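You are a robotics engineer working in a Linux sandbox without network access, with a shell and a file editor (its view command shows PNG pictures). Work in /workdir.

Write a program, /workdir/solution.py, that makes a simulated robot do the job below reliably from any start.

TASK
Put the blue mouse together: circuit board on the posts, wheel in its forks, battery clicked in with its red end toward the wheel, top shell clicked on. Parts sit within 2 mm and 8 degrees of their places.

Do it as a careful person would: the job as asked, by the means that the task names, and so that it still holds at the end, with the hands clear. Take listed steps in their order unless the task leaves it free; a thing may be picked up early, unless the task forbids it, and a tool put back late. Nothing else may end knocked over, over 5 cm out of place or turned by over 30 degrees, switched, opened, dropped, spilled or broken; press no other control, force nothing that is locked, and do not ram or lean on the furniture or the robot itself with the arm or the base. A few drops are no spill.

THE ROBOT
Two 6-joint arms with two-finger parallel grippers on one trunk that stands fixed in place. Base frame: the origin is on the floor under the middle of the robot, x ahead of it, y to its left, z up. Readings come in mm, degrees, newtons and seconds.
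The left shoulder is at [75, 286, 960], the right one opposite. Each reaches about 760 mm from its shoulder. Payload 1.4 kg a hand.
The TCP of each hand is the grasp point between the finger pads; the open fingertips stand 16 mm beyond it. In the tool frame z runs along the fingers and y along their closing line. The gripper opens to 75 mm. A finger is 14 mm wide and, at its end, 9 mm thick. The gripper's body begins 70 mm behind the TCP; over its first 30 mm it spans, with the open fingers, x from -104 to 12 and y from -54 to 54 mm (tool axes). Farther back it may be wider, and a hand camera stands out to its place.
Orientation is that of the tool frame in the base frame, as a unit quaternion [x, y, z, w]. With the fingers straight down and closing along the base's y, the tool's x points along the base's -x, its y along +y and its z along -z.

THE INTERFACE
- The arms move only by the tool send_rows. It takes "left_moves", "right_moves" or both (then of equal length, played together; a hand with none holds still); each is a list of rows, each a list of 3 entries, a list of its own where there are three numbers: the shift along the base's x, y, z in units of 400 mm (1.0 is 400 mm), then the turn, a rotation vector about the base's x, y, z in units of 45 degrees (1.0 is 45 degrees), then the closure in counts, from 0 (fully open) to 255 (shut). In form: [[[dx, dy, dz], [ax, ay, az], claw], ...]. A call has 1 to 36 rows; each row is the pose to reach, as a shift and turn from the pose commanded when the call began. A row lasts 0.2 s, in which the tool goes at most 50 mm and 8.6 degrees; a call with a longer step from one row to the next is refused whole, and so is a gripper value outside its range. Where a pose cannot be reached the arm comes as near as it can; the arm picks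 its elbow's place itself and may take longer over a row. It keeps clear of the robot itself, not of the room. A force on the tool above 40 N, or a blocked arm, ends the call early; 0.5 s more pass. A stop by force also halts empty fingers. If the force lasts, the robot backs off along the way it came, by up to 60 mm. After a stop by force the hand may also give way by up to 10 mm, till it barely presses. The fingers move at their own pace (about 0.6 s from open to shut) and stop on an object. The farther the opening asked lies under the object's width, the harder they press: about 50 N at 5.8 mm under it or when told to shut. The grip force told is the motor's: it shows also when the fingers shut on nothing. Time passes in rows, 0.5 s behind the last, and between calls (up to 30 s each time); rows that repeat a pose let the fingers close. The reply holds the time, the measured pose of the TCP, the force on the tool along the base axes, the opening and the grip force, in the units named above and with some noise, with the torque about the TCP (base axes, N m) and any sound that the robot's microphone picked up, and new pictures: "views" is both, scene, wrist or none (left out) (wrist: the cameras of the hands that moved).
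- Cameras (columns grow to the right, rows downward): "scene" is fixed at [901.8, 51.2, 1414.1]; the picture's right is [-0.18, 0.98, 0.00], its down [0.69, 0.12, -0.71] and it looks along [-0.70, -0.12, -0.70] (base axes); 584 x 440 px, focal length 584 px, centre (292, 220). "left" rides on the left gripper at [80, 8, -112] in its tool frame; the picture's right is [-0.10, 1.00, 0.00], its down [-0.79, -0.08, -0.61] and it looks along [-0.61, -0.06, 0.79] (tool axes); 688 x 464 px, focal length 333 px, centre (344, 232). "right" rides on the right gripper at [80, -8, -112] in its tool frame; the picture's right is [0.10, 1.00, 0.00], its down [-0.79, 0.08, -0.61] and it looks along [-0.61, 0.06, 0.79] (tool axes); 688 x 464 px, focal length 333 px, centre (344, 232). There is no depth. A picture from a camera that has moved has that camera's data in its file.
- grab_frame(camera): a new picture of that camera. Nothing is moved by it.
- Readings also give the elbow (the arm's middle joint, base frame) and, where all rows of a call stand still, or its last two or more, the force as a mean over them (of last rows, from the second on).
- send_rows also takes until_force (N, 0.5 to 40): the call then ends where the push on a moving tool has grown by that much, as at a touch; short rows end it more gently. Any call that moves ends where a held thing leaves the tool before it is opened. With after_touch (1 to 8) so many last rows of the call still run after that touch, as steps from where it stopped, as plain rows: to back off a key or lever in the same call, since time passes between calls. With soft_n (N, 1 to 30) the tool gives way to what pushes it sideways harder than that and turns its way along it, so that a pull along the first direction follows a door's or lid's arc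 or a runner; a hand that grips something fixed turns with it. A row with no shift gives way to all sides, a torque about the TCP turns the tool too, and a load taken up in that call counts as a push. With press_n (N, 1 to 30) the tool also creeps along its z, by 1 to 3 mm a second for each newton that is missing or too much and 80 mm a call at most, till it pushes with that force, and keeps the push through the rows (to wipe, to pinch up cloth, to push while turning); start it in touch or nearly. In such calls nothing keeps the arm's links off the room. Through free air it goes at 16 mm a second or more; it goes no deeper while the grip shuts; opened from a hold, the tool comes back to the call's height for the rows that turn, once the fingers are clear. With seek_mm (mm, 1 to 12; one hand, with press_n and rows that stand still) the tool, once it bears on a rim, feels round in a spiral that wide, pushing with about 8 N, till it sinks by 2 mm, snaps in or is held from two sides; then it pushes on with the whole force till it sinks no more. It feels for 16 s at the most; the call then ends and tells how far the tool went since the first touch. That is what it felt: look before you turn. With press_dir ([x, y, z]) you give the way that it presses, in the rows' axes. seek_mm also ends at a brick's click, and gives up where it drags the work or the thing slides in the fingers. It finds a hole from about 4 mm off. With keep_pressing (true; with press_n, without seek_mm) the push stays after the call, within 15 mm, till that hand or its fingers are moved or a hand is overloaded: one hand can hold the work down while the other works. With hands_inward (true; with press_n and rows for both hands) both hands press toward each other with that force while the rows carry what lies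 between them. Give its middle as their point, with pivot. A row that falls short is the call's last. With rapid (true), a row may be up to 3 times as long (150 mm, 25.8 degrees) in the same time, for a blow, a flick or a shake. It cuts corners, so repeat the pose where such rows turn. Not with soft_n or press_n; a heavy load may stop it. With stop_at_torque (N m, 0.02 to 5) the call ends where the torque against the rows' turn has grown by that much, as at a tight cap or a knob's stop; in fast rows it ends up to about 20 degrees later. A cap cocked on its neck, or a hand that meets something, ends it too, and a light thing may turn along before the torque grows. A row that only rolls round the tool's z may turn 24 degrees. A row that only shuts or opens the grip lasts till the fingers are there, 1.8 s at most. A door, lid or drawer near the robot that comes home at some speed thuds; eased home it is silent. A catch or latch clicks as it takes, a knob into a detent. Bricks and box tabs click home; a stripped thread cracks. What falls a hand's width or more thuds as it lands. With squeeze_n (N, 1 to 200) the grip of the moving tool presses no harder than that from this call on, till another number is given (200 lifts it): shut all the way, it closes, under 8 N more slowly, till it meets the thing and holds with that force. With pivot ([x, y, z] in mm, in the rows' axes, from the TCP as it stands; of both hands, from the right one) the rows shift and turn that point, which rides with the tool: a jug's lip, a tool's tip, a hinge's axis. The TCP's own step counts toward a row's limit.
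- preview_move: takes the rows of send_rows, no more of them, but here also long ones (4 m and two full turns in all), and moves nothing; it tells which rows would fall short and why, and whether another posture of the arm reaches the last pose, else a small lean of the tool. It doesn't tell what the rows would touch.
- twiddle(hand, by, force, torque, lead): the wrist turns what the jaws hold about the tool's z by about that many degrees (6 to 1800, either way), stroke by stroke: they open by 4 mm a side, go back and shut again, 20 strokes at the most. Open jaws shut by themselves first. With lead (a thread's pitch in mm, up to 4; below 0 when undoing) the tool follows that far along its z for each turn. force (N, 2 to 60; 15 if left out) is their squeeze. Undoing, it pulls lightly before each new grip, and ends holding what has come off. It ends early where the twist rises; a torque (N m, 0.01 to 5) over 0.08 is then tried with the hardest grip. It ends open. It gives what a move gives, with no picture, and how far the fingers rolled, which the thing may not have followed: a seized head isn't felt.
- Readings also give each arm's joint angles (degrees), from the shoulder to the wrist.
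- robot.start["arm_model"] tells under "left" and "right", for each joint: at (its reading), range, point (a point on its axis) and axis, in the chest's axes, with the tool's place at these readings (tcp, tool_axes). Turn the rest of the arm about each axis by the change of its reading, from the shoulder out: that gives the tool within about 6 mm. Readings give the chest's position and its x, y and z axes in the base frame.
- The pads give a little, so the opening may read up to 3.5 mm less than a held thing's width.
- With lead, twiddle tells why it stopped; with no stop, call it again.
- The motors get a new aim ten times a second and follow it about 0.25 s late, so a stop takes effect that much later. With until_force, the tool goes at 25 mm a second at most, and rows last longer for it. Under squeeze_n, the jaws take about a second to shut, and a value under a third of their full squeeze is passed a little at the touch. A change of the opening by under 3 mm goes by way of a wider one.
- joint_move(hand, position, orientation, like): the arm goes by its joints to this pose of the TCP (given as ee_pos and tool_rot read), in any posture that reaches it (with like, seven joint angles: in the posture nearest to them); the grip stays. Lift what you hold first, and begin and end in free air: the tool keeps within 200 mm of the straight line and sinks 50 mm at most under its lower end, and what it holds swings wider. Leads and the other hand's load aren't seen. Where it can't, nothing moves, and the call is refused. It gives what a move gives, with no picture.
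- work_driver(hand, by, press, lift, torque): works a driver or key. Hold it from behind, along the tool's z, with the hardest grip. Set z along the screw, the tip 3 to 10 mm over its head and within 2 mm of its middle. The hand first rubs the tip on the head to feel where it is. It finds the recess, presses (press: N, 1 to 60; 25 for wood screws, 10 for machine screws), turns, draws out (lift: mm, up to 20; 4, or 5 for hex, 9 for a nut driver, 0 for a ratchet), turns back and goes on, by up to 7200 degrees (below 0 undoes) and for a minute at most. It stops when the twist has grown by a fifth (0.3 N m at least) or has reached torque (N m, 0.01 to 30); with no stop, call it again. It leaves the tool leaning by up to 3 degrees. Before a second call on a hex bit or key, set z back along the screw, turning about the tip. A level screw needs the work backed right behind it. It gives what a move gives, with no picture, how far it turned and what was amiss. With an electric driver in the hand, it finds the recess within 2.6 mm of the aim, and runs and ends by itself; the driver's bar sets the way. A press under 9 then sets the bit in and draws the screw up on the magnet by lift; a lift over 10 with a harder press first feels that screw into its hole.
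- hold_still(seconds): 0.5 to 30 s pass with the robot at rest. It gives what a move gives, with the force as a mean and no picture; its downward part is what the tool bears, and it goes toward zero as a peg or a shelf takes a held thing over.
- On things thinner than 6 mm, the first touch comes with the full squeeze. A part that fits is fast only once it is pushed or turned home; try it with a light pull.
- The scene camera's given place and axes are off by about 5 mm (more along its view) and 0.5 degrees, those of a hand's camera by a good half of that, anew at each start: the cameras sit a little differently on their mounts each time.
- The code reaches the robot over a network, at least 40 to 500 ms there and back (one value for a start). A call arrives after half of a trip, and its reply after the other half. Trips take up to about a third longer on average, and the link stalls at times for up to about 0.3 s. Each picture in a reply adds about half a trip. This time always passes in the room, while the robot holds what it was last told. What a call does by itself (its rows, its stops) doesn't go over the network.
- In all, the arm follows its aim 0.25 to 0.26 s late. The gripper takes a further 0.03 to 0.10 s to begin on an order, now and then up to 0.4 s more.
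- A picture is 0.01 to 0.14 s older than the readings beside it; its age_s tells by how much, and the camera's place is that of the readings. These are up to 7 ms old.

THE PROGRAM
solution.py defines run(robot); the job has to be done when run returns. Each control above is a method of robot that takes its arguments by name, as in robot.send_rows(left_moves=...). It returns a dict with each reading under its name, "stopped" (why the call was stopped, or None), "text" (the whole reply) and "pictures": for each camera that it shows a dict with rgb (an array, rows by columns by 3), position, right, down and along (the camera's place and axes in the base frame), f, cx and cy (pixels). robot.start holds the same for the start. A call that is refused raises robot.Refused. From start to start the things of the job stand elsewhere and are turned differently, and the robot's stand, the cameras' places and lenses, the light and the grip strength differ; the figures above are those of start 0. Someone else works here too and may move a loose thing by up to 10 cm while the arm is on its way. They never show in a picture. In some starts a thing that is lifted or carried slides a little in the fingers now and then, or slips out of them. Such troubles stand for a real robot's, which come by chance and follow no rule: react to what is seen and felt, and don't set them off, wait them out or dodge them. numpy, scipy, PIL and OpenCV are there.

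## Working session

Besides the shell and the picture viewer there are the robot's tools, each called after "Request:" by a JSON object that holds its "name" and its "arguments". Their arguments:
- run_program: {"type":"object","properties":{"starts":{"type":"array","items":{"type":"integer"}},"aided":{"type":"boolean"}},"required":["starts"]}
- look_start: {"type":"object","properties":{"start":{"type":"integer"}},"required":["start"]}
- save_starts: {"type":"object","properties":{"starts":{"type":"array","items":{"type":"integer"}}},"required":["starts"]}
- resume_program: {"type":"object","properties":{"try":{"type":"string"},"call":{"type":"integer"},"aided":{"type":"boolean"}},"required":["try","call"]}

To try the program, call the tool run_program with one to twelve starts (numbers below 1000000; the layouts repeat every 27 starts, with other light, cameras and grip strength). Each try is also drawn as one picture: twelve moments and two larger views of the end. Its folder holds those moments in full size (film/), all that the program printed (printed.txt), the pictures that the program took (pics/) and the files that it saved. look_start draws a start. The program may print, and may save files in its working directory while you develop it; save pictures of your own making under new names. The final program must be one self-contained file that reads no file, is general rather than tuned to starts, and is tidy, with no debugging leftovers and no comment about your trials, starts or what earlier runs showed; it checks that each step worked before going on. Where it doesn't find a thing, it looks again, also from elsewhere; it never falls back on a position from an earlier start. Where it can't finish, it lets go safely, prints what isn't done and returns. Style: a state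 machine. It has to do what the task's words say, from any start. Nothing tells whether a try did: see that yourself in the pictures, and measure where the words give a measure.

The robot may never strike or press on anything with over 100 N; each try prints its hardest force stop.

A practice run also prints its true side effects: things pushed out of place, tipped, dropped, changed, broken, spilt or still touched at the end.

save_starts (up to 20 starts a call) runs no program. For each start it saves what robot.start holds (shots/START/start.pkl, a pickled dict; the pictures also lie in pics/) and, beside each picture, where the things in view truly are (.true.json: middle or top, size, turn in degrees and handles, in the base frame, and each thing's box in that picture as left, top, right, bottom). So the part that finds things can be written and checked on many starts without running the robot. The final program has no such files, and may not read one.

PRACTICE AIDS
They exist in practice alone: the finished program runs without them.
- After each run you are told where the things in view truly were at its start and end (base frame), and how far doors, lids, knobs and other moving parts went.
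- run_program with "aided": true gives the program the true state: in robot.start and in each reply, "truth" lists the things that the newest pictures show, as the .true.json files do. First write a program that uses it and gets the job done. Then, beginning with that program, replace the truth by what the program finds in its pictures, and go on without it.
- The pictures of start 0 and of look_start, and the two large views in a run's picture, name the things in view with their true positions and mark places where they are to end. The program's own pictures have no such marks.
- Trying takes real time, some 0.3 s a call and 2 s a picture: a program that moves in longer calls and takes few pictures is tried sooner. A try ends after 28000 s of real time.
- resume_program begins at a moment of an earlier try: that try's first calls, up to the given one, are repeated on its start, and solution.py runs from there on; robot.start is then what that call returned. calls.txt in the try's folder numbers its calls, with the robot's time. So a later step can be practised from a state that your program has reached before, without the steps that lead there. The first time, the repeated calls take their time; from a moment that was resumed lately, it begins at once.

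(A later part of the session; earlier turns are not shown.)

```bash
cd /workdir && ls && ls dev dev/keep && wc -l src/* && cat dev/build.sh && cat dev/hooks.py
```

```text
dev
pics
runs
shots
solution.py
src
start0
view
dev:
b0.txt
b1.txt
base.pkl
battery.pkl
bench.py
bench2.py
bench3.py
bias.py
bias2.py
board.pkl
board2.pkl
build.sh
bviews.pkl
calib.py
ed.py
ex1.py
ex2.py
ex3.py
ex4.py
ex5.py
ex6.py
ex7.py
ex8.py
ex9.py
explib.py
feat.pk
feat.py
feat2.py
finger.pkl
fit_all.py
fit_base.py
fit_finger.py
fits.pk
fric.py
hooks.py
keep
kfit.py
kfit2.py
kin.py
known.py
lib.py
log.sh
mkref.py
mkset.py
p_log.py
p_shade.py
part.sh
plot.py
prof.py
ref004.pkl
ref005.pkl
ref006.pkl
ref007.pkl
replay.py
shapes.py
show.py
sum.sh
t1.py
t10.py
t11.py
t12.py
t13.py
t2.py
t3.py
t4.py
t5.py
t6.py
t7.py
t8.py
t9.py
tools.py
top.pkl
tubfit.py
u1.pk
u1.py
u10.py
u2.py
u3.py
u4.py
u5.py
u6.py
u7.py
u8.py
u9.py
var_B.py
var_C.py
var_D.py
wheel.pkl
wild.txt

dev/keep:
solution_028.py
solution_033.py
src_028
src_033
   79 src/a_geom.py
  117 src/b_mesh.py
  186 src/c_parts.py
  248 src/d_vision.py
  129 src/e_arm.py
  132 src/f_belief.py
  133 src/g_sight.py
  146 src/h_plan.py
  314 src/i_work.py
  401 src/j_task.py
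 1885 total
#!/bin/bash
# build.sh [dev [extra python lines]]
cd /workdir
if [ "$1" = dev ]; then cat src/[a-z]_*.py dev/hooks.py > solution.py; shift; for l in "$@"; do echo "$l" >> solution.py; done
else cat src/[a-z]_*.py > solution.py; fi
python3 -c "import ast;ast.parse(open('solution.py').read())" && wc -l solution.py


# ================= development hooks
import pickle as _pk, time as _tm, os as _os, traceback as _tb, re as _re
np.set_printoptions(precision=1, suppress=True, linewidth=170)
RESUME = None
import builtins as _bi
_OUT=[]
def print(*a):
    t=' '.join(map(str,a)); _OUT.append(t)
    if not t.startswith(('  ','==')): _bi.print(t[:1500])
VERBOSE = 1
class _Spy:
    def __init__(s, robot): s._r=robot; s.start=robot.start; s.Refused=robot.Refused; s.calls=0; s.log=[]; s.t=0; s.truth=None
    def __getstate__(s): return dict(calls=s.calls,t=s.t)
    def __setstate__(s,d): s.__dict__.update(d)
    def __getattr__(s, name):
        if name.startswith('_'): raise AttributeError(name)
        def call(**k):
            s.calls+=1; r=getattr(s._r,name)(**k); s.t=r.get('time_s',s.t); s.last=r
            if r.get('truth'): s.truth=r['truth']
            s.log.append((s.calls,name,k,{a:b for a,b in r.items() if a!='pictures'}))
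            extra=[l for l in r['text'].split('\n') if l.strip() and not _re.match(r'(time_s|left_|right_|chest|left joints allow|right joints allow)',l) and name!='grab_frame' and not l.startswith('stops so far')]
            if extra: print('      #%d'%s.calls,' / '.join(extra)[:400])
            return r
        return call
_D=dict(views=[],looks=[],cur=None,n=0)
def _overlay(pic,model,frame,others,txt,ok):
    c=pic.project(apply(frame,(model.points.min(0)+model.points.max(0))/2)); s=float(np.clip(230/(model.length*pic.focal/max(frame[2,3],50)),1.2,4)); box=np.array([330,280])
    lo=c-box/2/s; im0=(255*(pic.rgb[:,:,::-1]/255.)**.75).astype(np.uint8)
    im=cv2.warpAffine(im0,np.array([[s,0,-lo[0]*s],[0,s,-lo[1]*s]]),(330,280),flags=cv2.INTER_CUBIC)
    e=Edges(pic,model,frame,others,spacing=2.5)
    if len(e):
        e.scan(3); w=e.match(np.zeros(len(e)),1.2)[1]
        for u,ww in zip((e.pixels-lo)*s,w): cv2.circle(im,tuple(np.round(u*8).astype(int)),6,(0,255,0) if ww>0.2 else (0,0,255),-1,cv2.LINE_AA,3)
    cv2.putText(im,txt,(3,14),0,0.45,(0,0,0),3); cv2.putText(im,txt,(3,14),0,0.45,(0,255,255) if ok else (0,0,255),1)
    _D['views'].append(im)
def _wrap(cls,name):
    def deco(f):
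        old=getattr(cls,name); setattr(cls,name,lambda self,*a,**k: f(old,self,*a,**k))
    return deco
_S=[]
@_wrap(Sighting,'__init__')
def _(old,s,*a,**k): old(s,*a,**k); s.taken=False; _S.append(s)
@_wrap(Sighting,'accept')
def _(old,s): old(s); s.taken=True
def _say(s): return '%s%.2f s%.1f d%.1f n%d'%('*' if s.taken else '',s.score,s.surprise,np.linalg.norm(s.fit.frame[:3,3]-s.guess[:3,3]),s.fit.count)
@_wrap(Workplace,'look')
def _(old,w,*a,**k):
    _S.clear(); old(w,*a,**k); _D['n']=w.robot.calls
    raw=w.robot.last['pictures'][w.camera.split()[0]]
    _D['looks'].append(dict(call=w.robot.calls,state=_D['cur'],camera=w.camera,raw=raw,belief=_pk.dumps((w.belief,[p.name for p in w.known])),seated=[p.name for p in w.seated]))
    if VERBOSE: print('    look #%d %s'%(w.robot.calls,w.camera),*['fingers '+_say(s) for s in _S])
@_wrap(Workplace,'spot')
def _(old,w,part,*a,**k):
    _S.clear(); t=_tm.process_time(); ok=old(w,part,*a,**k)
    s=next((s for s in _S if s.taken),None) or max(_S,key=lambda s:s.score)
    rel=difference(pose(part.seat),w.belief.between(BASE.name,part.name).frame)*[1,1,1,57.3,57.3,57.3] if part.seat and BASE in w.known else w.place_of(part)[:3,3]
    if VERBOSE: print('      %-13s'%part.name,'ok ' if ok else 'NO ',' | '.join(map(_say,_S)),rel,'%.1fs'%(_tm.process_time()-t))
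    _overlay(w.picture,s.model,s.fit.frame,s.others,'#%d %s %s'%(_D['n'],_D['cur'],_say(s)),ok)
    return ok
_recognise=recognise
def recognise(picture,camera,part,model,place,lean,others=()):
    t=_tm.process_time(); f=_recognise(picture,camera,part,model,place,lean,others)
    if VERBOSE: print('      recognise',part.name,place,'%.2f n%d'%(f.score,f.count),(camera@f.frame)[:3,3],'%.1fs'%(_tm.process_time()-t))
    _overlay(picture,model,f.frame,others,'#%d recog %.2f'%(_D['n'],f.score),f.score>SURE)
    return f
@_wrap(Workplace,'shift')
def _(old,w,goal,*a,**k):
    before=w.tool; m=w.miss(goal); r=old(w,goal,*a,**k); a=w.arm
    if VERBOSE: print('    shift #%d'%w.robot.calls,'asked',m,'went',apply(w.tool,FINGERTIP)-apply(before,FINGERTIP),'twist %.1f'%(np.linalg.norm(difference(w.tool,goal)[3:])/DEG),'lead',a.lead(),'F',a.force,'op',a.opening)
    return r
@_wrap(Arm,'exert')
def _(old,a,f,p):
    before=a.forward(a.joints)[0]; r=old(a,f,p)
    if VERBOSE: print('    exert #%d %.0f'%(a.robot.calls,np.linalg.norm(f)),'went',apply(a.forward(a.joints)[0],FINGERTIP)-apply(before,FINGERTIP),'lead',a.lead(),'F',a.force,'op',a.opening,'gap %.1f'%-_D['m'].work.miss(_D['m'].tool_for(0))[2] if _D['m'].work.held and _D['m'].tries<len(NUDGES) else '')
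    return r
@_wrap(Workplace,'travel')
def _(old,w,goal,*a,**k):
    r=old(w,goal,*a,**k); a=w.arm
    if VERBOSE: print('    travel #%d'%w.robot.calls,w.side,goal[:3,3],'miss',w.miss(goal),'q',np.round(a.joints/DEG),'F',a.force)
    return r
@_wrap(Workplace,'grip')
def _(old,w,o,*a,**k):
    r=old(w,o,*a,**k)
    if VERBOSE: print('    grip #%d %.1f ->'%(w.robot.calls,o),w.arm.opening,w.robot.last[w.side+'_grasp_force'],'F',w.arm.force)
    return r
DROP=()
@_wrap(Workplace,'travel')
def _(old,w,goal,*a,**k):
    if w.held and w.held.name in DROP and w.held.name not in _D.setdefault('dropped',[]) and _D['cur']=='carry':
        _D['dropped'].append(w.held.name)
        rng=np.random.default_rng(int(abs(w.robot.start['left_ee_pos'][0])*10)+len(w.held.name)); f=rng.uniform(0,1)
        step=difference(w.tool,goal); mid=nudge(w.tool,np.r_[f*step[:3],f*step[3:]]); old(w,mid)
        w.grip(w.arm.opening+rng.uniform(4,8)); w.grip(0)
        print('DROPPED',w.held.name,'f=%.2f'%f,apply(inverse(w.place_of(BASE)),w.place_of(w.held)[:3,3]),w.arm.opening)
        raise Trouble('dropped on purpose')
    return old(w,goal,*a,**k)
class _P(_pk.Pickler):
    def persistent_id(s,o):
        if isinstance(o,Part): return 'part:'+o.name
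        if isinstance(o,_Spy): return 'spy'
        if isinstance(o,Picture): return 'none'
        if isinstance(o,type) and globals().get(o.__name__) is o: return 'cls:'+o.__name__
class _U(_pk.Unpickler):
    def persistent_load(s,k):
        if k=='spy': return s.spy
        if k=='none': return None
        if k.startswith('cls:'): return globals()[k[4:]]
        return next(p for p in globals().values() if isinstance(p,Part) and 'part:'+p.name==k)
def _dump(o):
    import io; b=io.BytesIO(); _P(b).dump(o); return b.getvalue()
class _Pk:
    dumps=staticmethod(_dump); dump=staticmethod(_pk.dump); load=staticmethod(_pk.load)
_pk=_Pk
_CK={}
@_wrap(Assembly,'step')
def _(old,m,state):
    spy=m.work.robot; _D['cur']=state.__name__; _D['m']=m
    print('== %s %s  #%d t=%.0f cpu=%.0f'%(state.__name__,m.part.name if m.part else '',spy.calls,spy.t,_tm.process_time()-_D['t0']),
          *([(m.grasp.side,m.grasp.hold.point,m.grasp.hold.across,m.grasp.hold.spare,m.grasp.facing,m.grasp.pitch,m.grasp.lean,'stopover' if m.stopover is not None else '')] if state.__name__=='reach' else []))
    return old(m,state)
def run(robot):
    import io
    spy=_Spy(robot); _D.update(views=[],looks=[],dropped=[],t0=_tm.process_time()); _CK.clear()
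    try:
        Assembly(spy).run()
    except Exception: print(_tb.format_exc())
    print('END calls %d t=%.0f cpu=%.0f'%(spy.calls,spy.t,_tm.process_time()-_D['t0']))
    open('detail.txt','w').write('\n'.join(_OUT)+'\n'); _OUT.clear()
    _pk.dump(dict(looks=_D['looks'],log=spy.log,start=robot.start),open('log.pkl','wb'))
    v=_D['views']
    for k in range(0,len(v),20):
        ims=v[k:k+20]; ims+=[np.zeros_like(ims[0])]*(-len(ims)%5)
        cv2.imwrite('fits%d.jpg'%(k//20),np.vstack([np.hstack(ims[i:i+5]) for i in range(0,len(ims),5)]),[1,88])
```

```bash
cd /workdir && cat src/j_task*
```

```text
# ---------------------------------------------------------------- the job

AHEAD = np.array([410, 50, BENCH_HEIGHT])
NEAR, FAR = 85, 170                                     # from the fingertips to what is looked at
BASE_SLACKS = BASE.spreads((4, 4, 0), (0, 0, 4)), BASE.spreads(5, (2, 2, 4))
PATIENCE = 16                                           # setbacks for each part
NUDGES = ((0, 0), (0, -0.8), (0, 0.8), (0, 0), (0.7, 0), (-0.7, 0))     # from the seat, for each try with one grasp
PRESSING = (5, 7, 9, 12, 15, 19, 23, 28)                # N


class Assembly:
    """The state machine. Each state is a method that returns the next one."""

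    def __init__(self, robot):
        self.work = Workplace(robot)
        self.belief = self.work.belief
        self.part = BASE
        self.grasp = self.source = self.stopover = None
        self.failed, self.missed, self.tries = [], [], 0        # what has failed at the seat, and at the source
        self.setbacks = collections.Counter()

    def run(self):
        state = self.survey
        while state:
            try:
                state = self.step(state)
            except (Trouble, self.work.robot.Refused) as trouble:
                print(f"Setback with the {self.part.name}: {trouble}.")
                self.setbacks[self.part] += 1
                excess = self.setbacks[self.part] - PATIENCE
                state = self.recover if excess <= 0 else self.give_up if excess <= 3 else None
        missing = [part.name for part in ORDER if part not in self.work.seated]
        print("Not done: " + ", ".join(missing) + "." if missing else "The mouse is put together.")

    def step(self, state):
        return state()

    # ---- finding things

    @property
    def home(self):
        return self.work.place_of(BASE)[:3, 3] if BASE.name in self.belief.frames else AHEAD

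    def leads(self, part):
        """Places where the part may be: where it was, what the scene camera shows, then a sweep of the bench."""
        work, home = self.work, self.home
        if part.name in self.belief.frames:
            yield np.r_[apply(work.place_of(part), part.patch)[:2], work.level + part.rest + part.patch[2]]
        else:
            work.look_over()
            yield from work.patches(part, home, 150)[:2]
        work.look_over(afresh=True)
        yield from work.patches(part, home, 150)[:3]
        for offset in ((0, 0), (-60, 170), (0, -170), (-150, 0), (110, 0)):
            if work.peer(home + (*offset, 0), FAR):
                yield from work.patches(part, home, 150)[:2]

    def examine(self, part, lead, distance, least=SURE - 0.05):
        """Looks for the part at a place; after a setback it does so from another side."""
        work = self.work
        work.known.discard(part)
        if not work.peer(lead, distance, (0, 0, 50, -50)[self.setbacks[self.part] % 4] * DEG):
            return False
        places = [place for place in work.patches(part, lead, 60) if np.linalg.norm(place - lead) < 130]
        return work.identify(part, [*places[:2], lead], least)

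    def search(self, part):
        """Follows the leads. Away from the mouse tall things may stand, so there the hand first stays high."""
        work, tried = self.work, []
        for lead in self.leads(part):
            away = np.linalg.norm(lead - self.home)
            if away > 380 or any(np.linalg.norm(lead - place) < 30 for place in tried):
                continue
            tried.append(lead)
            if away > 235 or BASE.name not in self.belief.frames:
                if not self.examine(part, lead, FAR, PLAUSIBLE):
                    continue
                lead = apply(work.place_of(part), part.patch)
            if self.examine(part, lead, NEAR):
                work.take_bearings()
                work.notice([other for other in ORDER if other not in (part, work.held, *work.seated)])
                return
        work.fallen |= {part} - {BASE}
        raise Trouble(f"the {part.name} was not found")

    def offset(self, part):
        """How far the part is from its seat: across and above in mm, and turned in degrees."""
        frame = self.belief.between(BASE.name, part.name).frame
        step = difference(pose(part.seat), frame if part.axis is None else upright(frame, part.axis))
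        return np.array([np.hypot(*step[:2]), step[2], np.linalg.norm(step[3:]) / DEG])

    def sits(self, part, allowance=1.0):
        """Whether the newest picture shows the part in its seat."""
        seen = self.work.spot(part, part.spreads(0.3, 0.5), part.spreads(4, 8))
        return seen and (self.offset(part) < allowance * np.array([2, 2, 7])).all()

    # ---- the held part

    def target(self, gap=0.0):
        """Where the part is to go, or so far above that."""
        if self.stopover is not None:
            return pose(gap * Z) @ self.stopover
        return self.work.place_of(BASE) @ pose(np.add(self.part.seat, (*NUDGES[self.tries], gap)))

    def tool_for(self, gap):
        return self.target(gap) @ inverse(self.belief.frames[self.part.name])

    @property
    def gap(self):
        """How high the held part is over its target."""
        return -self.work.miss(self.tool_for(0))[2]

    def has_part(self, wider=2.5):
        return -6 < self.work.arm.opening - self.grasp.hold.width < wider

    def glance(self):
        """Takes a picture to follow the part in the fingers; tells whether it was seen there."""
        work, part = self.work, self.part
        if not self.has_part():
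            raise Trouble("it has slipped out of the fingers")
        work.look()
        return work.spot(part, part.spreads((0.2, 0.2, 0.2), 0.3), part.spreads(4, (12, 12, 3)))

    def let_go(self, parent):
        work, part = self.work, self.part
        self.belief.attach(part.name, parent)
        self.belief.loosen(part.name, part.spreads(1.5, 3))
        work.held = None
        work.grip(self.grasp.opening)

    def find_stopover(self, firsts):
        """The easiest way to lay the part down with one of these grasps so that it can go on to its seat."""
        work, part = self.work, self.part
        planner = Planner(self.belief, part, self.failed)
        seconds = planner.shortlist(work.place_of(BASE) @ pose(part.seat), work.boxes(part, BASE, *work.seated), True)
        spots, boxes = work.free_spots(part), work.boxes(part)
        ways = [planner.detour(firsts, seconds, spots, boxes)]
        if part is WHEEL and ways[0][0] > 10:                   # it may first be moved to where it can be stood up
            seconds = [(6, grasp) for grasp in planner.grasps if grasp.hold is TREAD]
            ways.append(planner.detour(firsts, seconds, spots, boxes, (-TOPPLED, TOPPLED)))
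        return min(ways, key=lambda way: way[0])

    def ways(self):
        """Grasps for the part as it lies, each with its stopover or none, ever less wary of the things near it."""
        work, part = self.work, self.part
        planner = Planner(self.belief, part, self.failed + self.missed)
        seat, around_seat = work.place_of(BASE) @ pose(part.seat), work.boxes(part, BASE, *work.seated)
        tight = [(frame, low + 5, high - 5) for frame, low, high in work.boxes(part)]
        for around in (work.boxes(part), tight, around_seat, work.boxes(BASE, *ORDER)):
            (cost, grasp), stopover = planner.direct(self.source, around, seat, around_seat), None
            if cost > 7 + 2 * len(self.failed):
                longer, *detour = self.find_stopover(planner.shortlist(self.source, around, False))
                if longer + 5 < cost:
                    grasp, stopover = detour
            if grasp:
                yield grasp, stopover
                if grasp.hold not in self.missed:
                    return

    # ---- the states

    def survey(self):
        work = self.work
        work.look_over()
        work.identify(TUB, work.patches(TUB, AHEAD, 400)[:3], least=0.3)
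        self.search(BASE)
        work.look_over()
        work.spot(BASE, expected=False)
        return self.choose

    def choose(self):
        part = next((part for part in ORDER if part not in self.work.seated), None)
        if part is None or self.setbacks[part] > PATIENCE:
            return self.finish
        if part is not self.part:
            self.part, self.failed = part, []
        return self.find

    def find(self):
        self.grasp = None
        self.search(self.part)
        return self.inspect if (self.offset(self.part) < (2, 2, 7)).all() and not self.part.clicks else self.plan

    def plan(self):
        work, part = self.work, self.part
        if self.source is None or np.linalg.norm((work.place_of(part) - self.source)[:3, 3]) > 8:
            self.missed = []
        self.source, self.tries = work.place_of(part), 0
        self.grasp, self.stopover = min(self.ways(), key=lambda way: self.missed.count(way[0].hold),
                                        default=(None, None))
        if not self.grasp:
            raise Trouble("there is no way to grasp it")
        self.missed.append(self.grasp.kind)
        return self.reach

    def reach(self):
        """Goes down round the part. If it is hidden from here time and again, the things near it are the guide."""
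        work, part, grasp = self.work, self.part, self.grasp
        again = self.missed.count(grasp.kind) > 1

        def over(gap):
            return pose(gap * Z) @ work.place_of(part) @ grasp.tool()

        work.use(grasp.side)
        work.grip(grasp.opening)
        doubt = self.belief.doubt(self.belief.between(work.side, part.name))
        high = HOVER + min(1.5 * np.sqrt(doubt[2, 2]), 25)
        work.travel(over(high))
        for gap, across, upright in ((high, 8, 10), (20, 1.5, 3), (0, 1, 1.5)):
            work.steer(over(gap), across, upright)
            work.look()
            if gap == high or again:
                work.take_bearings()
            if not work.spot(part, 0, part.spreads(5, 5)) and not again and (gap == high or not grasp.hold.spare):
                raise Trouble("it is not seen where it lay")
        work.steer(over(0), 1.2, 1.5)
        blocked = work.descend(over(0), -grasp.hold.give) and -work.miss(over(0))[2] > grasp.hold.give
        if work.touches():
            work.relax()
        if blocked and part is not TOP:
            self.missed.append(grasp.hold)
            work.fallen.add(part)
            raise Trouble("something is in the fingers' way")
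        return self.make_room if blocked else self.pick

    def make_room(self):
        """Slides the top shell toward the bottom one, with the fingertips above the rim that it lies against."""
        work = self.work
        work.grip(self.grasp.opening)
        above = pose(12 * Z) @ work.place_of(TOP) @ self.grasp.tool()
        inward = above[:3, 1] * np.sign(above[:3, 1] @ (self.home - above[:3, 3]))
        for push in (0, 16, 12):
            work.steer(pose(push * inward) @ above, 2, 1.5)
        raise Trouble("there was no room for a finger beside it")

    def pick(self):
        work, part, hold = self.work, self.part, self.grasp.hold
        work.grip(0)
        for _ in range(2):
            if work.arm.opening > hold.width + 0.4:             # a rim or the part's stand has been caught as well
                if part is TOP:
                    return self.make_room
                work.grip(self.grasp.opening)
                work.steer(pose(2.2 * Z) @ work.tool, 1.2, 0.8, 4)
                work.grip(0)
        if not self.has_part(0.5):
            work.fallen.add(part)
            raise Trouble("the fingers have not closed on it")
        work.held = part
        self.belief.attach(part.name, work.side)
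        frame, across = self.belief.frames[part.name], hold.across
        normal = frame[:3, across] * np.sign(frame[1, across])
        frame = pose(FINGERTIP, turn(np.cross(normal, Y))) @ pose(-FINGERTIP) @ frame
        frame[1, 3] -= apply(frame, hold.point)[1]
        square = np.arange(3) == across
        self.belief.put(part.name, frame, part.spreads(np.where(square, 0.4, 1.5), np.where(square, 4, 1.5)), work.side)
        work.rise(35)
        if not self.glance() and self.stopover is None:
            self.tries = len(NUDGES) - 1
            raise Trouble("it is not seen in the fingers")
        return self.carry

    def carry(self):
        """Brings the part over its target. The top shell hides that, so the hand first stops beside it."""
        work, part = self.work, self.part
        if self.stopover is not None:
            work.travel(self.tool_for(HOVER))
            return self.set_down
        stop = self.tool_for(HOVER)
        if part is TOP:
            beside = [pose(side * work.place_of(BASE)[:3, 0] + 8 * Z) @ stop for side in (-75, 75)]
            stop = min(beside, key=lambda goal: strain(work.arm, self.belief.joints_for(work.side, goal))
                       + np.linalg.norm(work.miss(goal)) / 50)
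        work.travel(stop)
        self.glance()
        if not work.spot(BASE, 0, *BASE_SLACKS):
            self.search(BASE)
            raise Trouble("the bottom shell was not where it had been")
        if part is TOP:
            work.travel(self.tool_for(HOVER))
        return self.align

    def align(self):
        work, part = self.work, self.part
        if np.linalg.norm(difference(inverse(self.belief.frames[part.name]), self.grasp.tool(held=True))[3:]) > 22 * DEG:
            self.tries = len(NUDGES) - 1
            raise Trouble("it has turned in the fingers")
        for gap, across in ((part.entry + 17, 1.5), (part.entry + 6, 0.7)):
            work.steer(self.tool_for(gap), across, 2.5, 4)
            self.glance()
            if part is TOP:
                work.spot(BASE)
            elif not work.spot(BASE, 0, *BASE_SLACKS):
                raise Trouble("the bottom shell is not seen")
        work.steer(self.tool_for(gap), 0.5, 3, 4)
        return self.insert

    def insert(self):
        work, part = self.work, self.part
        work.arm.snapped = False
        if not work.descend(self.tool_for(0), 6):
            raise Trouble("it has not met its seat")
        at_touch = self.gap
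        for force in PRESSING:
            seated = work.arm.snapped and force > 7 if part.clicks else self.gap < 0.5
            if seated or force > 9 and (self.gap > 7 or not part.clicks):
                break
            work.push(force)
        work.relax()
        gap = min(self.gap, at_touch + 1)
        if not self.has_part():
            raise Trouble("it has slipped out of the fingers")
        if not (work.arm.snapped if part.clicks else gap < 2.2):
            raise Trouble(f"it has stopped {gap:.0f} mm above its seat")
        return self.release

    def release(self):
        work, part = self.work, self.part
        self.let_go(BASE.name)
        if part.clicks:
            work.seated += (part,)
        work.rise(25)
        work.arm.claw = 0
        work.rise(20)
        return self.choose if part is TOP else self.inspect

    def inspect(self):
        """Checks the part, and those put in before it, from where the hand is and if need be from elsewhere."""
        work, part = self.work, self.part
        doubtful = [other for other in {part, *work.seated} if not other.clicks]
        for spin in (None, 0, 60 * DEG):
            if spin is None:
                work.look()
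            else:
                work.peer(self.home, 70, spin)
            if not work.spot(BASE, BASE.spreads((0.7, 0.7, 0.3), (0, 0, 0.7)), *BASE_SLACKS):
                self.search(BASE)
            doubtful = [other for other in doubtful if not self.sits(other, 1 if other is part else 1.7)]
            if not doubtful:
                break
        work.seated = tuple(other for other in ORDER if other in {part, *work.seated} and other not in doubtful)
        work.fallen.update(doubtful)
        if doubtful:
            raise Trouble("not seated: " + ", ".join(other.name for other in doubtful))
        self.belief.attach(part.name, BASE.name)
        return self.choose

    def set_down(self):
        work = self.work
        self.glance()
        work.steer(self.tool_for(12), 2, 3)
        work.descend(self.tool_for(0), 15)
        work.relax()
        self.let_go("bench")
        work.rise(35)
        self.setbacks[self.part] += 1
        return self.choose

    def recover(self):
        """Backs off. A part that is still held is tried again, or laid down to be grasped anew."""
        work, part = self.work, self.part
        work.relax()
        if work.held and not self.has_part():
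            work.fallen.add(part)
            self.let_go("bench")
        elif self.grasp and not work.held:
            work.grip(self.grasp.opening)
        height = apply(work.tool, work.outline())[:, 2].min() - work.level
        if height < 35:
            work.rise(45 - height)
        if not work.held:
            return self.choose if BASE in work.known else self.survey
        self.tries += 1
        if self.tries >= len(NUDGES):
            self.tries = 0
            self.failed.append(self.grasp.kind)
            stopover = self.find_stopover([(0, self.grasp)])[2] if self.stopover is None else None
            self.stopover = self.source if stopover is None else stopover
        return self.carry

    def give_up(self):
        """Lays down what is held: where it came from or, failing that, right where the hand is."""
        work = self.work
        work.relax()
        if work.held:
            if self.setbacks[self.part] == PATIENCE + 1:
                self.stopover = self.source
                work.travel(self.tool_for(HOVER))
            work.descend(work.tool, work.tool[2, 3] - work.level)
            work.relax()
            self.let_go("bench")
            work.rise(35)
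        return self.finish

    def finish(self):
        self.work.use(self.work.side)
        self.work.park()


def run(robot):
    Assembly(robot).run()
```

```bash
cd /workdir && cat src/i_work* src/e_arm*
```

```text
# ---------------------------------------------------------------- looking and moving

SIDES = {"left": 1, "right": -1}


class Trouble(Exception):
    """A step has not worked."""


class Workplace:
    """The arms and cameras, used in terms of where things truly are."""

    def __init__(self, robot):
        self.robot = robot
        self.arms = {side: Arm(robot, side) for side in SIDES}
        self.overview = Picture(robot.start["pictures"]["scene"])
        names = [part.name for part in (TUB, BASE, *ORDER)] + [side + " fingers" for side in SIDES]
        self.belief = Belief(self.arms, self.overview.frame, names)
        for side in SIDES:
            self.belief.put(side + " fingers", np.eye(4), 0, side)
        self.known, self.fallen, self.parked = set(), set(), set()
        self.seated, self.held = (), None
        self.side = "left"
        self.picture, self.camera = self.overview, "scene camera"

    @property
    def arm(self):
        return self.arms[self.side]

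    @property
    def tool(self):
        return self.belief[self.side]

    @property
    def level(self):
        return self.belief["bench"][2, 3]

    def place_of(self, part):
        return self.belief[part.name]

    # ---- looking

    def look(self):
        """Takes a picture with the working hand's camera; empty fingers in it show how the camera sits."""
        self.picture = Picture(self.robot.grab_frame(camera=self.side)["pictures"][self.side])
        self.camera = self.side + " camera"
        self.arm.sharpen(self.picture.frame @ inverse(self.arm.mount))
        self.belief.advance(self.side)
        if not self.held:
            fingers = Sighting(self.belief, self.picture, self.camera, self.side + " fingers",
                               gripper(self.arm.opening)).seek()
            if fingers.score > CLEAR and fingers.surprise < 5:
                fingers.accept()

    def look_over(self, afresh=False):
        """Turns to the scene camera's picture: the last one, or a new one with the arms out of the way."""
        if afresh:
            self.park()
            self.overview = Picture(self.robot.grab_frame(camera="scene")["pictures"]["scene"])
        self.picture, self.camera = self.overview, "scene camera"

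    def model_of(self, part):
        return assembled(self.seated) if part is BASE else part.model

    def in_the_way(self, part):
        """The other models that may hide some of the part, in the camera's axes.

        A fallen part may lie right against them, so they are then set back along the line of sight.
        """
        depth = 1.08 if part in self.fallen and self.belief.parents.get(part.name) == "bench" else 1
        others = [(other.model, other.name) for other in self.known - {part, BASE, *self.seated}]
        if BASE in self.known - {part}:
            others.append((assembled(tuple(other for other in self.seated if other is not part)), BASE.name))
        if self.picture is not self.overview:
            others.append((gripper(self.arm.opening), self.side))
        return [(model, self.belief.between(self.camera, name).frame * depth) for model, name in others]

    def spot(self, part, *slacks, expected=True):
        """Fits a known part in the newest picture, with ever more slack; tells whether it is there."""
        others, best = self.in_the_way(part), None
        for slack in slacks or (0,):
            sighting = Sighting(self.belief, self.picture, self.camera, part.name, self.model_of(part),
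                                others, slack).seek()
            least = PLAUSIBLE if expected and sighting.surprise < 3 else SURE
            if sighting.score > least and sighting.surprise < 6 and sighting.fit.count > 30:
                if best is None or sighting.merit > best.merit + 0.03:
                    best = sighting
            if best and best.score > CLEAR and best.surprise < 3:
                break
            expected = False
        if best:
            best.accept()
        return best is not None

    def patches(self, part, near, radius):
        """Where the newest picture shows something like the part, likeliest first."""
        found = blobs(self.picture, self.belief[self.camera], part)
        return [place for _, place in sorted(found, key=lambda blob: blob[0] + np.linalg.norm(blob[1] - near) / radius)]

    def identify(self, part, places, least=SURE - 0.05):
        """Tries to recognise the part at one of these places in the newest picture, and from then on knows it."""
        camera, others = self.belief[self.camera], self.in_the_way(part)
        lean = 20 if part in self.fallen else part.lean
        best = None
        for place in places:
            fit = recognise(self.picture, camera, part, self.model_of(part), place, lean, others)
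            if fit.count > 40 and fit.score > least:
                best, least = fit, fit.score
            if least > CLEAR:
                break
        if best is None:
            return False
        frame = camera @ best.frame
        if part is WHEEL and frame[:3, 0] @ self.place_of(BASE)[:3, 0] < 0:
            frame = frame @ pose(rot=turn(np.pi * Z))
        if lean < 10:
            frame = pose(frame[:3, 3], turn(heading(frame) * Z))
        elif part.axis is not None:
            frame = upright(frame, part.axis)
        rest = -min(part.model.points @ frame[2, :3]) if part in self.fallen else part.rest
        height = self.level + rest + 0.15 * lean
        frame[:3, 3] += (frame[:3, 3] - camera[:3, 3]) * (height - frame[2, 3]) / (frame[2, 3] - camera[2, 3])
        rise = 0.3 if part is BASE else 8 if part in self.fallen else 1 + 0.15 * lean
        self.belief.put(part.name, inverse(self.belief["bench"]) @ frame,
                        part.spreads((15, 15, rise), (lean, lean, 6)), "bench")
        self.known.add(part)
        if not self.spot(part, expected=False) and part is not TUB:
            self.known.discard(part)
        return part in self.known

    def notice(self, parts):
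        """Brings up to date which of these loose parts lie in the newest picture, and where."""
        middle = self.tool[:3, 3]
        for part in parts:
            if part in self.known and self.in_view(part) and not self.spot(part, 0, part.spreads(5, 5)):
                self.known.discard(part)
            if part not in self.known:
                near = [place for place in self.patches(part, middle, 150)[:1] if np.linalg.norm(place - middle) < 190]
                self.identify(part, near)

    def take_bearings(self):
        """Uses the large things in the newest picture to tell where the camera is."""
        for part in (BASE, TUB):
            if part in self.known and self.in_view(part):
                self.spot(part, expected=False)

    def in_view(self, part):
        seen = apply(self.belief.between(self.camera, part.name).frame, part.centre)
        pixel = self.picture.project(seen)
        hand = Drawing(self.picture, [(gripper(self.arm.opening), self.belief.between(self.camera, self.side).frame)])
        return seen[2] < 320 and self.picture.contains(pixel, 20) and hand.cast(pixel[None])[0][0] < 0

    def free_spots(self, part):
        """Places near the bottom shell, on the plain surface that it lies on, that have room for the part."""
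        offsets = np.stack(np.meshgrid(*[np.arange(-170.0, 171, 2)] * 2, [0.0]), -1)[:, :, 0]
        places = apply(self.place_of(BASE) @ pose(-BASE.rest * Z), offsets)
        pixels = self.overview.project(apply(inverse(self.belief["scene camera"]), places))
        grey = cv2.GaussianBlur(self.overview.read(pixels).mean(2), (0, 0), 1)
        rough = cv2.morphologyEx(grey, cv2.MORPH_GRADIENT, np.ones((3, 3))) > 0.13 * grey
        plain = np.uint8(~rough & self.overview.contains(pixels))
        labels, distance = cv2.connectedComponents(plain)[1], np.linalg.norm(offsets, axis=2)
        surface = np.bincount(labels[(plain > 0) & (np.abs(distance - 50) < 10)], minlength=1).argmax()
        room = 2 * cv2.distanceTransform(np.uint8(labels == surface) * plain * (distance < 168), cv2.DIST_L2, 5)
        radius, spots = np.linalg.norm(part.corners[:, :2], axis=1).max(), []
        for _ in range(4):
            row, column = np.unravel_index(room.argmax(), room.shape)
            if room[row, column] > radius and clearance(places[row, column, None], self.boxes(part)) > radius:
                spots.append(places[row, column] + (part.rest - (part is WHEEL)) * Z)
            room[np.linalg.norm(offsets - offsets[row, column], axis=2) < 35] = 0
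        return spots

    # ---- moving

    def boxes(self, *ignored):
        """What the hand must keep clear of."""
        return [BEAM] + [(self.place_of(part), part.low, part.high) for part in self.known - {self.held, *ignored}]

    def outline(self):
        """Points on the underside of the hand and of what it holds, in the tool's axes."""
        points = hand_points(round(self.arm.opening))
        if self.held:
            points = np.vstack([points, apply(self.belief.frames[self.held.name], self.held.corners)])
        return points

    def use(self, side):
        """Makes this the working hand; the other one gets out of the way."""
        for self.side in SIDES.keys() - {side}:
            self.park()
        self.side = side

    def park(self):
        if self.side not in self.parked:
            self.travel(pose((250, 360 * SIDES[self.side], 1005), turn(-15 * DEG * Y) @ DOWN))
            self.parked.add(self.side)

    def raised(self, frame, height, near):
        """Joint angles for a pose lifted to a height, with the fingers swung outward if need be."""
        place = frame[:3, 3] + max(height - frame[2, 3], 0) * Z
        sideways = unit(np.cross(place - self.arm.pivots[0], Z))
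        for swing in np.arange(0, 31, 5) * DEG:
            joints = self.belief.joints_for(self.side, pose(place, turn(swing * sideways) @ frame[:3, :3]), near)
            if np.isfinite(strain(self.arm, joints)):
                return joints
        return near

    def travel(self, goal):
        """Goes up, across and down to a pose, as low as is clear of everything known."""
        end = self.belief.joints_for(self.side, goal)
        if end is None:
            raise Trouble("a pose is out of reach")
        points, boxes, start, level = self.outline(), self.boxes(), self.tool, self.level
        lowest = level + 130 if max(start[2, 3], goal[2, 3]) > level + 180 else min(start[2, 3], goal[2, 3])
        for height in np.arange(lowest, max(lowest, level + 200) + 1, 15):
            route = [self.raised(start, height, self.arm.joints), self.raised(goal, height, end)]
            swept = np.vstack([apply(self.belief.tool_at(self.side, joints), points)
                               for joints in np.linspace(*route, 16)])
            if min(clearance(swept, boxes), swept[:, 2].min() - level - 18) > 22:
                break
        self.parked.discard(self.side)
        self.check(self.arm.follow([*route, end]))
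        if self.arm.adrift:
            self.arm.anchor()

    def check(self, reply):
        if reply["stopped"]:
            raise Trouble("the arm was stopped: " + str(reply["stopped"]))
        if "out of reach" in reply["text"]:
            raise Trouble("the arm fell short of a pose")

    def miss(self, goal):
        """How far the fingertips are from where they would be at the goal."""
        return apply(goal, FINGERTIP) - apply(self.tool, FINGERTIP)

    def shift(self, goal):
        """Moves the command by as much as the tool is from the goal."""
        arm = self.arm
        joints = self.belief.joints_for(self.side, goal, arm.joints)
        if joints is not None:
            joints = arm.solve(arm.forward(joints)[0] @ inverse(arm.forward(arm.joints)[0]) @ arm.aim, joints)
        if joints is None:
            raise Trouble("a pose is out of reach")
        self.check(arm.follow([joints], 12))

    def touches(self):
        """Whether the tool bears on something below it."""
        lead = -self.arm.lead()[2]
        return lead > 10 or lead > 4.5 and self.arm.force[2] > 2.2

    def steer(self, goal, across, upright, tries=3):
        """Brings the tool to a pose nearby, to within so many mm across and in height."""
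        before = np.zeros(3)
        for _ in range(tries):
            miss, step = self.miss(goal), difference(self.tool, goal)
            share = 0.5 if miss @ before < -0.4 * before @ before else 0.9      # less after an overshoot
            if miss[2] < 0 and self.touches():
                break
            if np.linalg.norm(step[3:]) > 1.5 * DEG:
                self.shift(nudge(self.tool, share * step))
            elif np.hypot(*miss[:2]) > across or abs(miss[2]) > upright:
                miss[2] *= abs(miss[2]) > upright
                self.shift(pose(share * miss) @ self.tool)
            else:
                break
            before = miss

    def descend(self, goal, beyond):
        """Goes down the vertical through the goal until the tool touches; tells whether it has."""
        while not self.touches() and self.miss(goal)[2] < beyond:
            self.shift(pose(np.r_[0.6 * np.clip(self.miss(goal)[:2], -1.5, 1.5), -2.5]) @ self.tool)
        return self.touches()

    def push(self, force):
        """Bears straight down with this force."""
        self.check(self.arm.exert(-force * self.tool[2, :3], FINGERTIP))

    def relax(self):
        """Takes the load off the arm without moving it."""
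        for _ in range(3):
            lead = self.arm.lead()
            if lead[2] < -1.5 or np.hypot(*lead[:2]) > 3:
                self.arm.exert(np.zeros(3), FINGERTIP)

    def rise(self, height):
        self.shift(pose(height * Z) @ self.tool)

    def grip(self, opening):
        self.arm.claw = int(np.clip(round(255 * (1 - opening / 75)), 0, 255))
        self.arm.send([self.arm.aim] * 4)

    def viewpoint(self, place, distance, spin):
        """The hand and the pose from which a place on the bench is most easily seen, past what is held."""
        choices = []
        asides = (-75, 75) if self.held is TOP else (0,)
        for side, pitch, aside, share in itertools.product([self.side] if self.held else SIDES, range(0, -50, -10),
                                                           asides, (1, 0)):
            toward = place - self.arms[side].pivots[0]
            rot = turn((np.arctan2(toward[1], toward[0]) + share * spin) * Z) @ DOWN @ turn(pitch * DEG * Y)
            goal = pose(place, rot) @ pose(aside * Y - FINGERTIP - distance * Z)
            cost = strain(self.arms[side], self.belief.joints_for(side, goal)) + (pitch / 20) ** 2
            cost += (max(25 - clearance(apply(goal, hand_points(75)), self.boxes()), 0) / 5) ** 2
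            choices.append((cost + (side != self.side) + 5 * (1 - share), side, goal))
        return min(choices, key=lambda choice: choice[0])

    def peer(self, place, distance, spin=0.0):
        """Looks at a place with a hand's camera; tells whether that could be done."""
        cost, side, goal = self.viewpoint(place, distance, spin)
        if np.isfinite(cost):
            self.use(side)
            self.arm.claw = 255 if self.held else 0
            self.travel(goal)
            self.look()
        return np.isfinite(cost)


# ---------------------------------------------------------------- the arms

JOINTS = [0, 1, 3, 4, 5, 6]
LEVER = np.array([1, 1, 1, 150, 150, 150])
STIFFNESS = np.array([80, 80, 80, 10, 10, 10]) * 1000.0     # of the joints, N mm per radian


class Arm:
    """An arm's kinematics and its moves, all in terms of its own readings."""

    def __init__(self, robot, side):
        self.robot, self.side = robot, side
        start = robot.start
        model = start["arm_model"][side]
        chest = pose(start["chest position"], np.array(start["chest axes"]).T)
        self.zero = np.array(model["at"])[JOINTS] * DEG
        self.limits = np.array(model["range"])[JOINTS].T * DEG
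        self.pivots = apply(chest, model["point"])[JOINTS]
        self.axes = unit(np.array(model["axis"])[JOINTS] @ chest[:3, :3].T)
        self.rest = chest @ pose(model["tcp"], Rotation.from_matrix(np.array(model["tool_axes"]).T).as_matrix())
        self.claw, self.snapped, self.adrift = 0, False, False
        self.read(start)
        self.aim = self.forward(self.joints)[0]
        self.mount = inverse(self.aim) @ Picture(start["pictures"][side]).frame

    def forward(self, joints):
        """The tool's pose, how each joint nudges it, and the joints' places and axes."""
        rot, shift = np.eye(3), np.zeros(3)
        pivots, axes = np.empty((6, 3)), np.empty((6, 3))
        for i in range(6):
            pivots[i], axes[i] = rot @ self.pivots[i] + shift, rot @ self.axes[i]
            rot = rot @ turn(self.axes[i] * (joints[i] - self.zero[i]))
            shift = pivots[i] - rot @ self.pivots[i]
        tool = pose(shift, rot) @ self.rest
        slopes = np.c_[np.cross(axes, tool[:3, 3] - pivots) @ tool[:3, :3], axes @ tool[:3, :3]].T
        return tool, slopes, pivots, axes

    def solve(self, goal, joints):
        """The joint angles for a tool pose, from a guess; None if it is out of reach."""
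        for _ in range(25):
            tool, slopes = self.forward(joints)[:2]
            miss, slopes = difference(tool, goal) * LEVER, slopes * LEVER[:, None]
            if np.linalg.norm(miss) < 0.01:
                return joints
            step = np.linalg.solve(slopes.T @ slopes + 4 * np.eye(6), slopes.T @ miss)
            joints = np.clip(joints + step * min(1, 0.5 / np.abs(step).max()), *(self.limits + [[-0.2], [0.2]]))
            joints[2] = max(joints[2], 15 * DEG)
        return None

    def posture(self, goal):
        """Joint angles with the elbow up for a tool pose, from scratch."""
        toward = goal[:3, 3] - self.pivots[0]
        joints = np.array([np.arctan2(toward[1], toward[0]) * self.axes[0, 2], 0.7, 1.3, 1.0, np.pi / 2, 0])
        tool, slopes = self.forward(joints)[:2]
        joints[5] = heading(inverse(tool) @ goal) * np.sign(slopes[5, 5])
        return self.solve(goal, joints) if abs(joints[5]) < self.limits[1, 5] + 0.4 else None

    def loads(self, joints):
        """The weight's torque on the shoulder, the elbow and the two wrist joints, roughly scaled."""
        tool, _, pivots, axes = self.forward(joints)
        masses = np.array([apply(tool, (-44, 0, -110)), 0.8 * pivots[3], 0.8 * pivots[2]])
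        weights = np.array([1, 0.8, 0.8])
        return np.array([np.cross(masses[:n].sum(0) - weights[:n].sum() * pivots[i], -Z) @ axes[i]
                         for i, n in ((1, 3), (2, 2), (3, 1), (4, 1))]) / 300

    def read(self, reply):
        side = self.side
        self.joints = np.array(reply[side + "_joint angles"])[JOINTS] * DEG
        self.sharpen(pose(reply[side + "_ee_pos"], Rotation.from_quat(reply[side + "_tool_rot"]).as_matrix()))
        self.opening = float(reply[side + "_opening"])
        self.force = np.array(reply.get(side + "_mean force", reply[side + "_contact_force"]), float)
        self.snapped |= any(sound in str(reply.get("heard")) for sound in ("snap", "click"))

    def sharpen(self, tool):
        """Brings the coarsely rounded joint angles in line with a reading of the tool's pose."""
        frame, slopes = self.forward(self.joints)[:2]
        weighted = slopes.T * LEVER ** 2
        self.joints = self.joints + np.linalg.solve(weighted @ slopes + 40 ** 2 * np.eye(6),
                                                    weighted @ difference(frame, tool))

    def send(self, poses, **options):
        """Commands tool poses, one for each row."""
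        rows = [[((p[:3, 3] - self.aim[:3, 3]) / 400).tolist(),
                 (turn_vector(p[:3, :3] @ self.aim[:3, :3].T) / (45 * DEG)).tolist(), self.claw] for p in poses]
        reply = self.robot.send_rows(**{self.side + "_moves": rows}, views="none", **options)
        self.read(reply)
        cut_short = reply["stopped"] or "out of reach" in reply["text"]
        self.aim = self.forward(self.joints)[0] if cut_short else poses[-1]
        self.adrift |= bool(cut_short)
        return reply

    def anchor(self):
        """Commands the aim anew, in free air: after a stop the robot's own command is only roughly known."""
        self.adrift = False
        self.read(self.robot.joint_move(hand=self.side, position=self.aim[:3, 3].tolist(),
                                        orientation=Rotation.from_matrix(self.aim[:3, :3]).as_quat().tolist(),
                                        like=np.insert(self.joints / DEG, 2, 0).tolist()))

    def follow(self, waypoints, pace=35.0, rest=3, **options):
        """Moves through waypoints in joint space, at most pace mm a row, and rests there."""
        poses, joints = [], self.commanded()
        for goal in waypoints:
            spans = [np.abs(self.forward(at)[1] @ (goal - joints)) for at in (joints, (joints + goal) / 2, goal)]
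            count = max(max(np.linalg.norm(s[:3]) / pace, np.linalg.norm(s[3:]) / (7.5 * DEG)) for s in spans)
            poses += [self.forward(at)[0] for at in np.linspace(joints, goal, int(count) + 2)[1:]]
            joints = goal
        poses += poses[-1:] * rest
        replies = []
        while poses and not (replies and replies[-1]["stopped"]):
            count = next((i for i, p in enumerate(poses[:36])
                          if np.linalg.norm(difference(self.aim, p)[3:]) > 150 * DEG), 36)
            replies.append(self.send(poses[:count], **options))
            poses = poses[count:]
        return replies[-1]

    def exert(self, force, point):
        """Leads the command so that a point of the tool pushes where it is; both are in the tool's axes."""
        torques = self.forward(self.joints)[1].T @ np.r_[force, np.cross(point, force)]
        return self.follow([self.joints + torques / STIFFNESS], 12)

    def lead(self):
        """How far the command lies beyond the tool."""
        return self.aim[:3, 3] - self.forward(self.joints)[0][:3, 3]

    def commanded(self):
        joints = self.solve(self.aim, self.joints)
        return self.joints if joints is None else joints
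```

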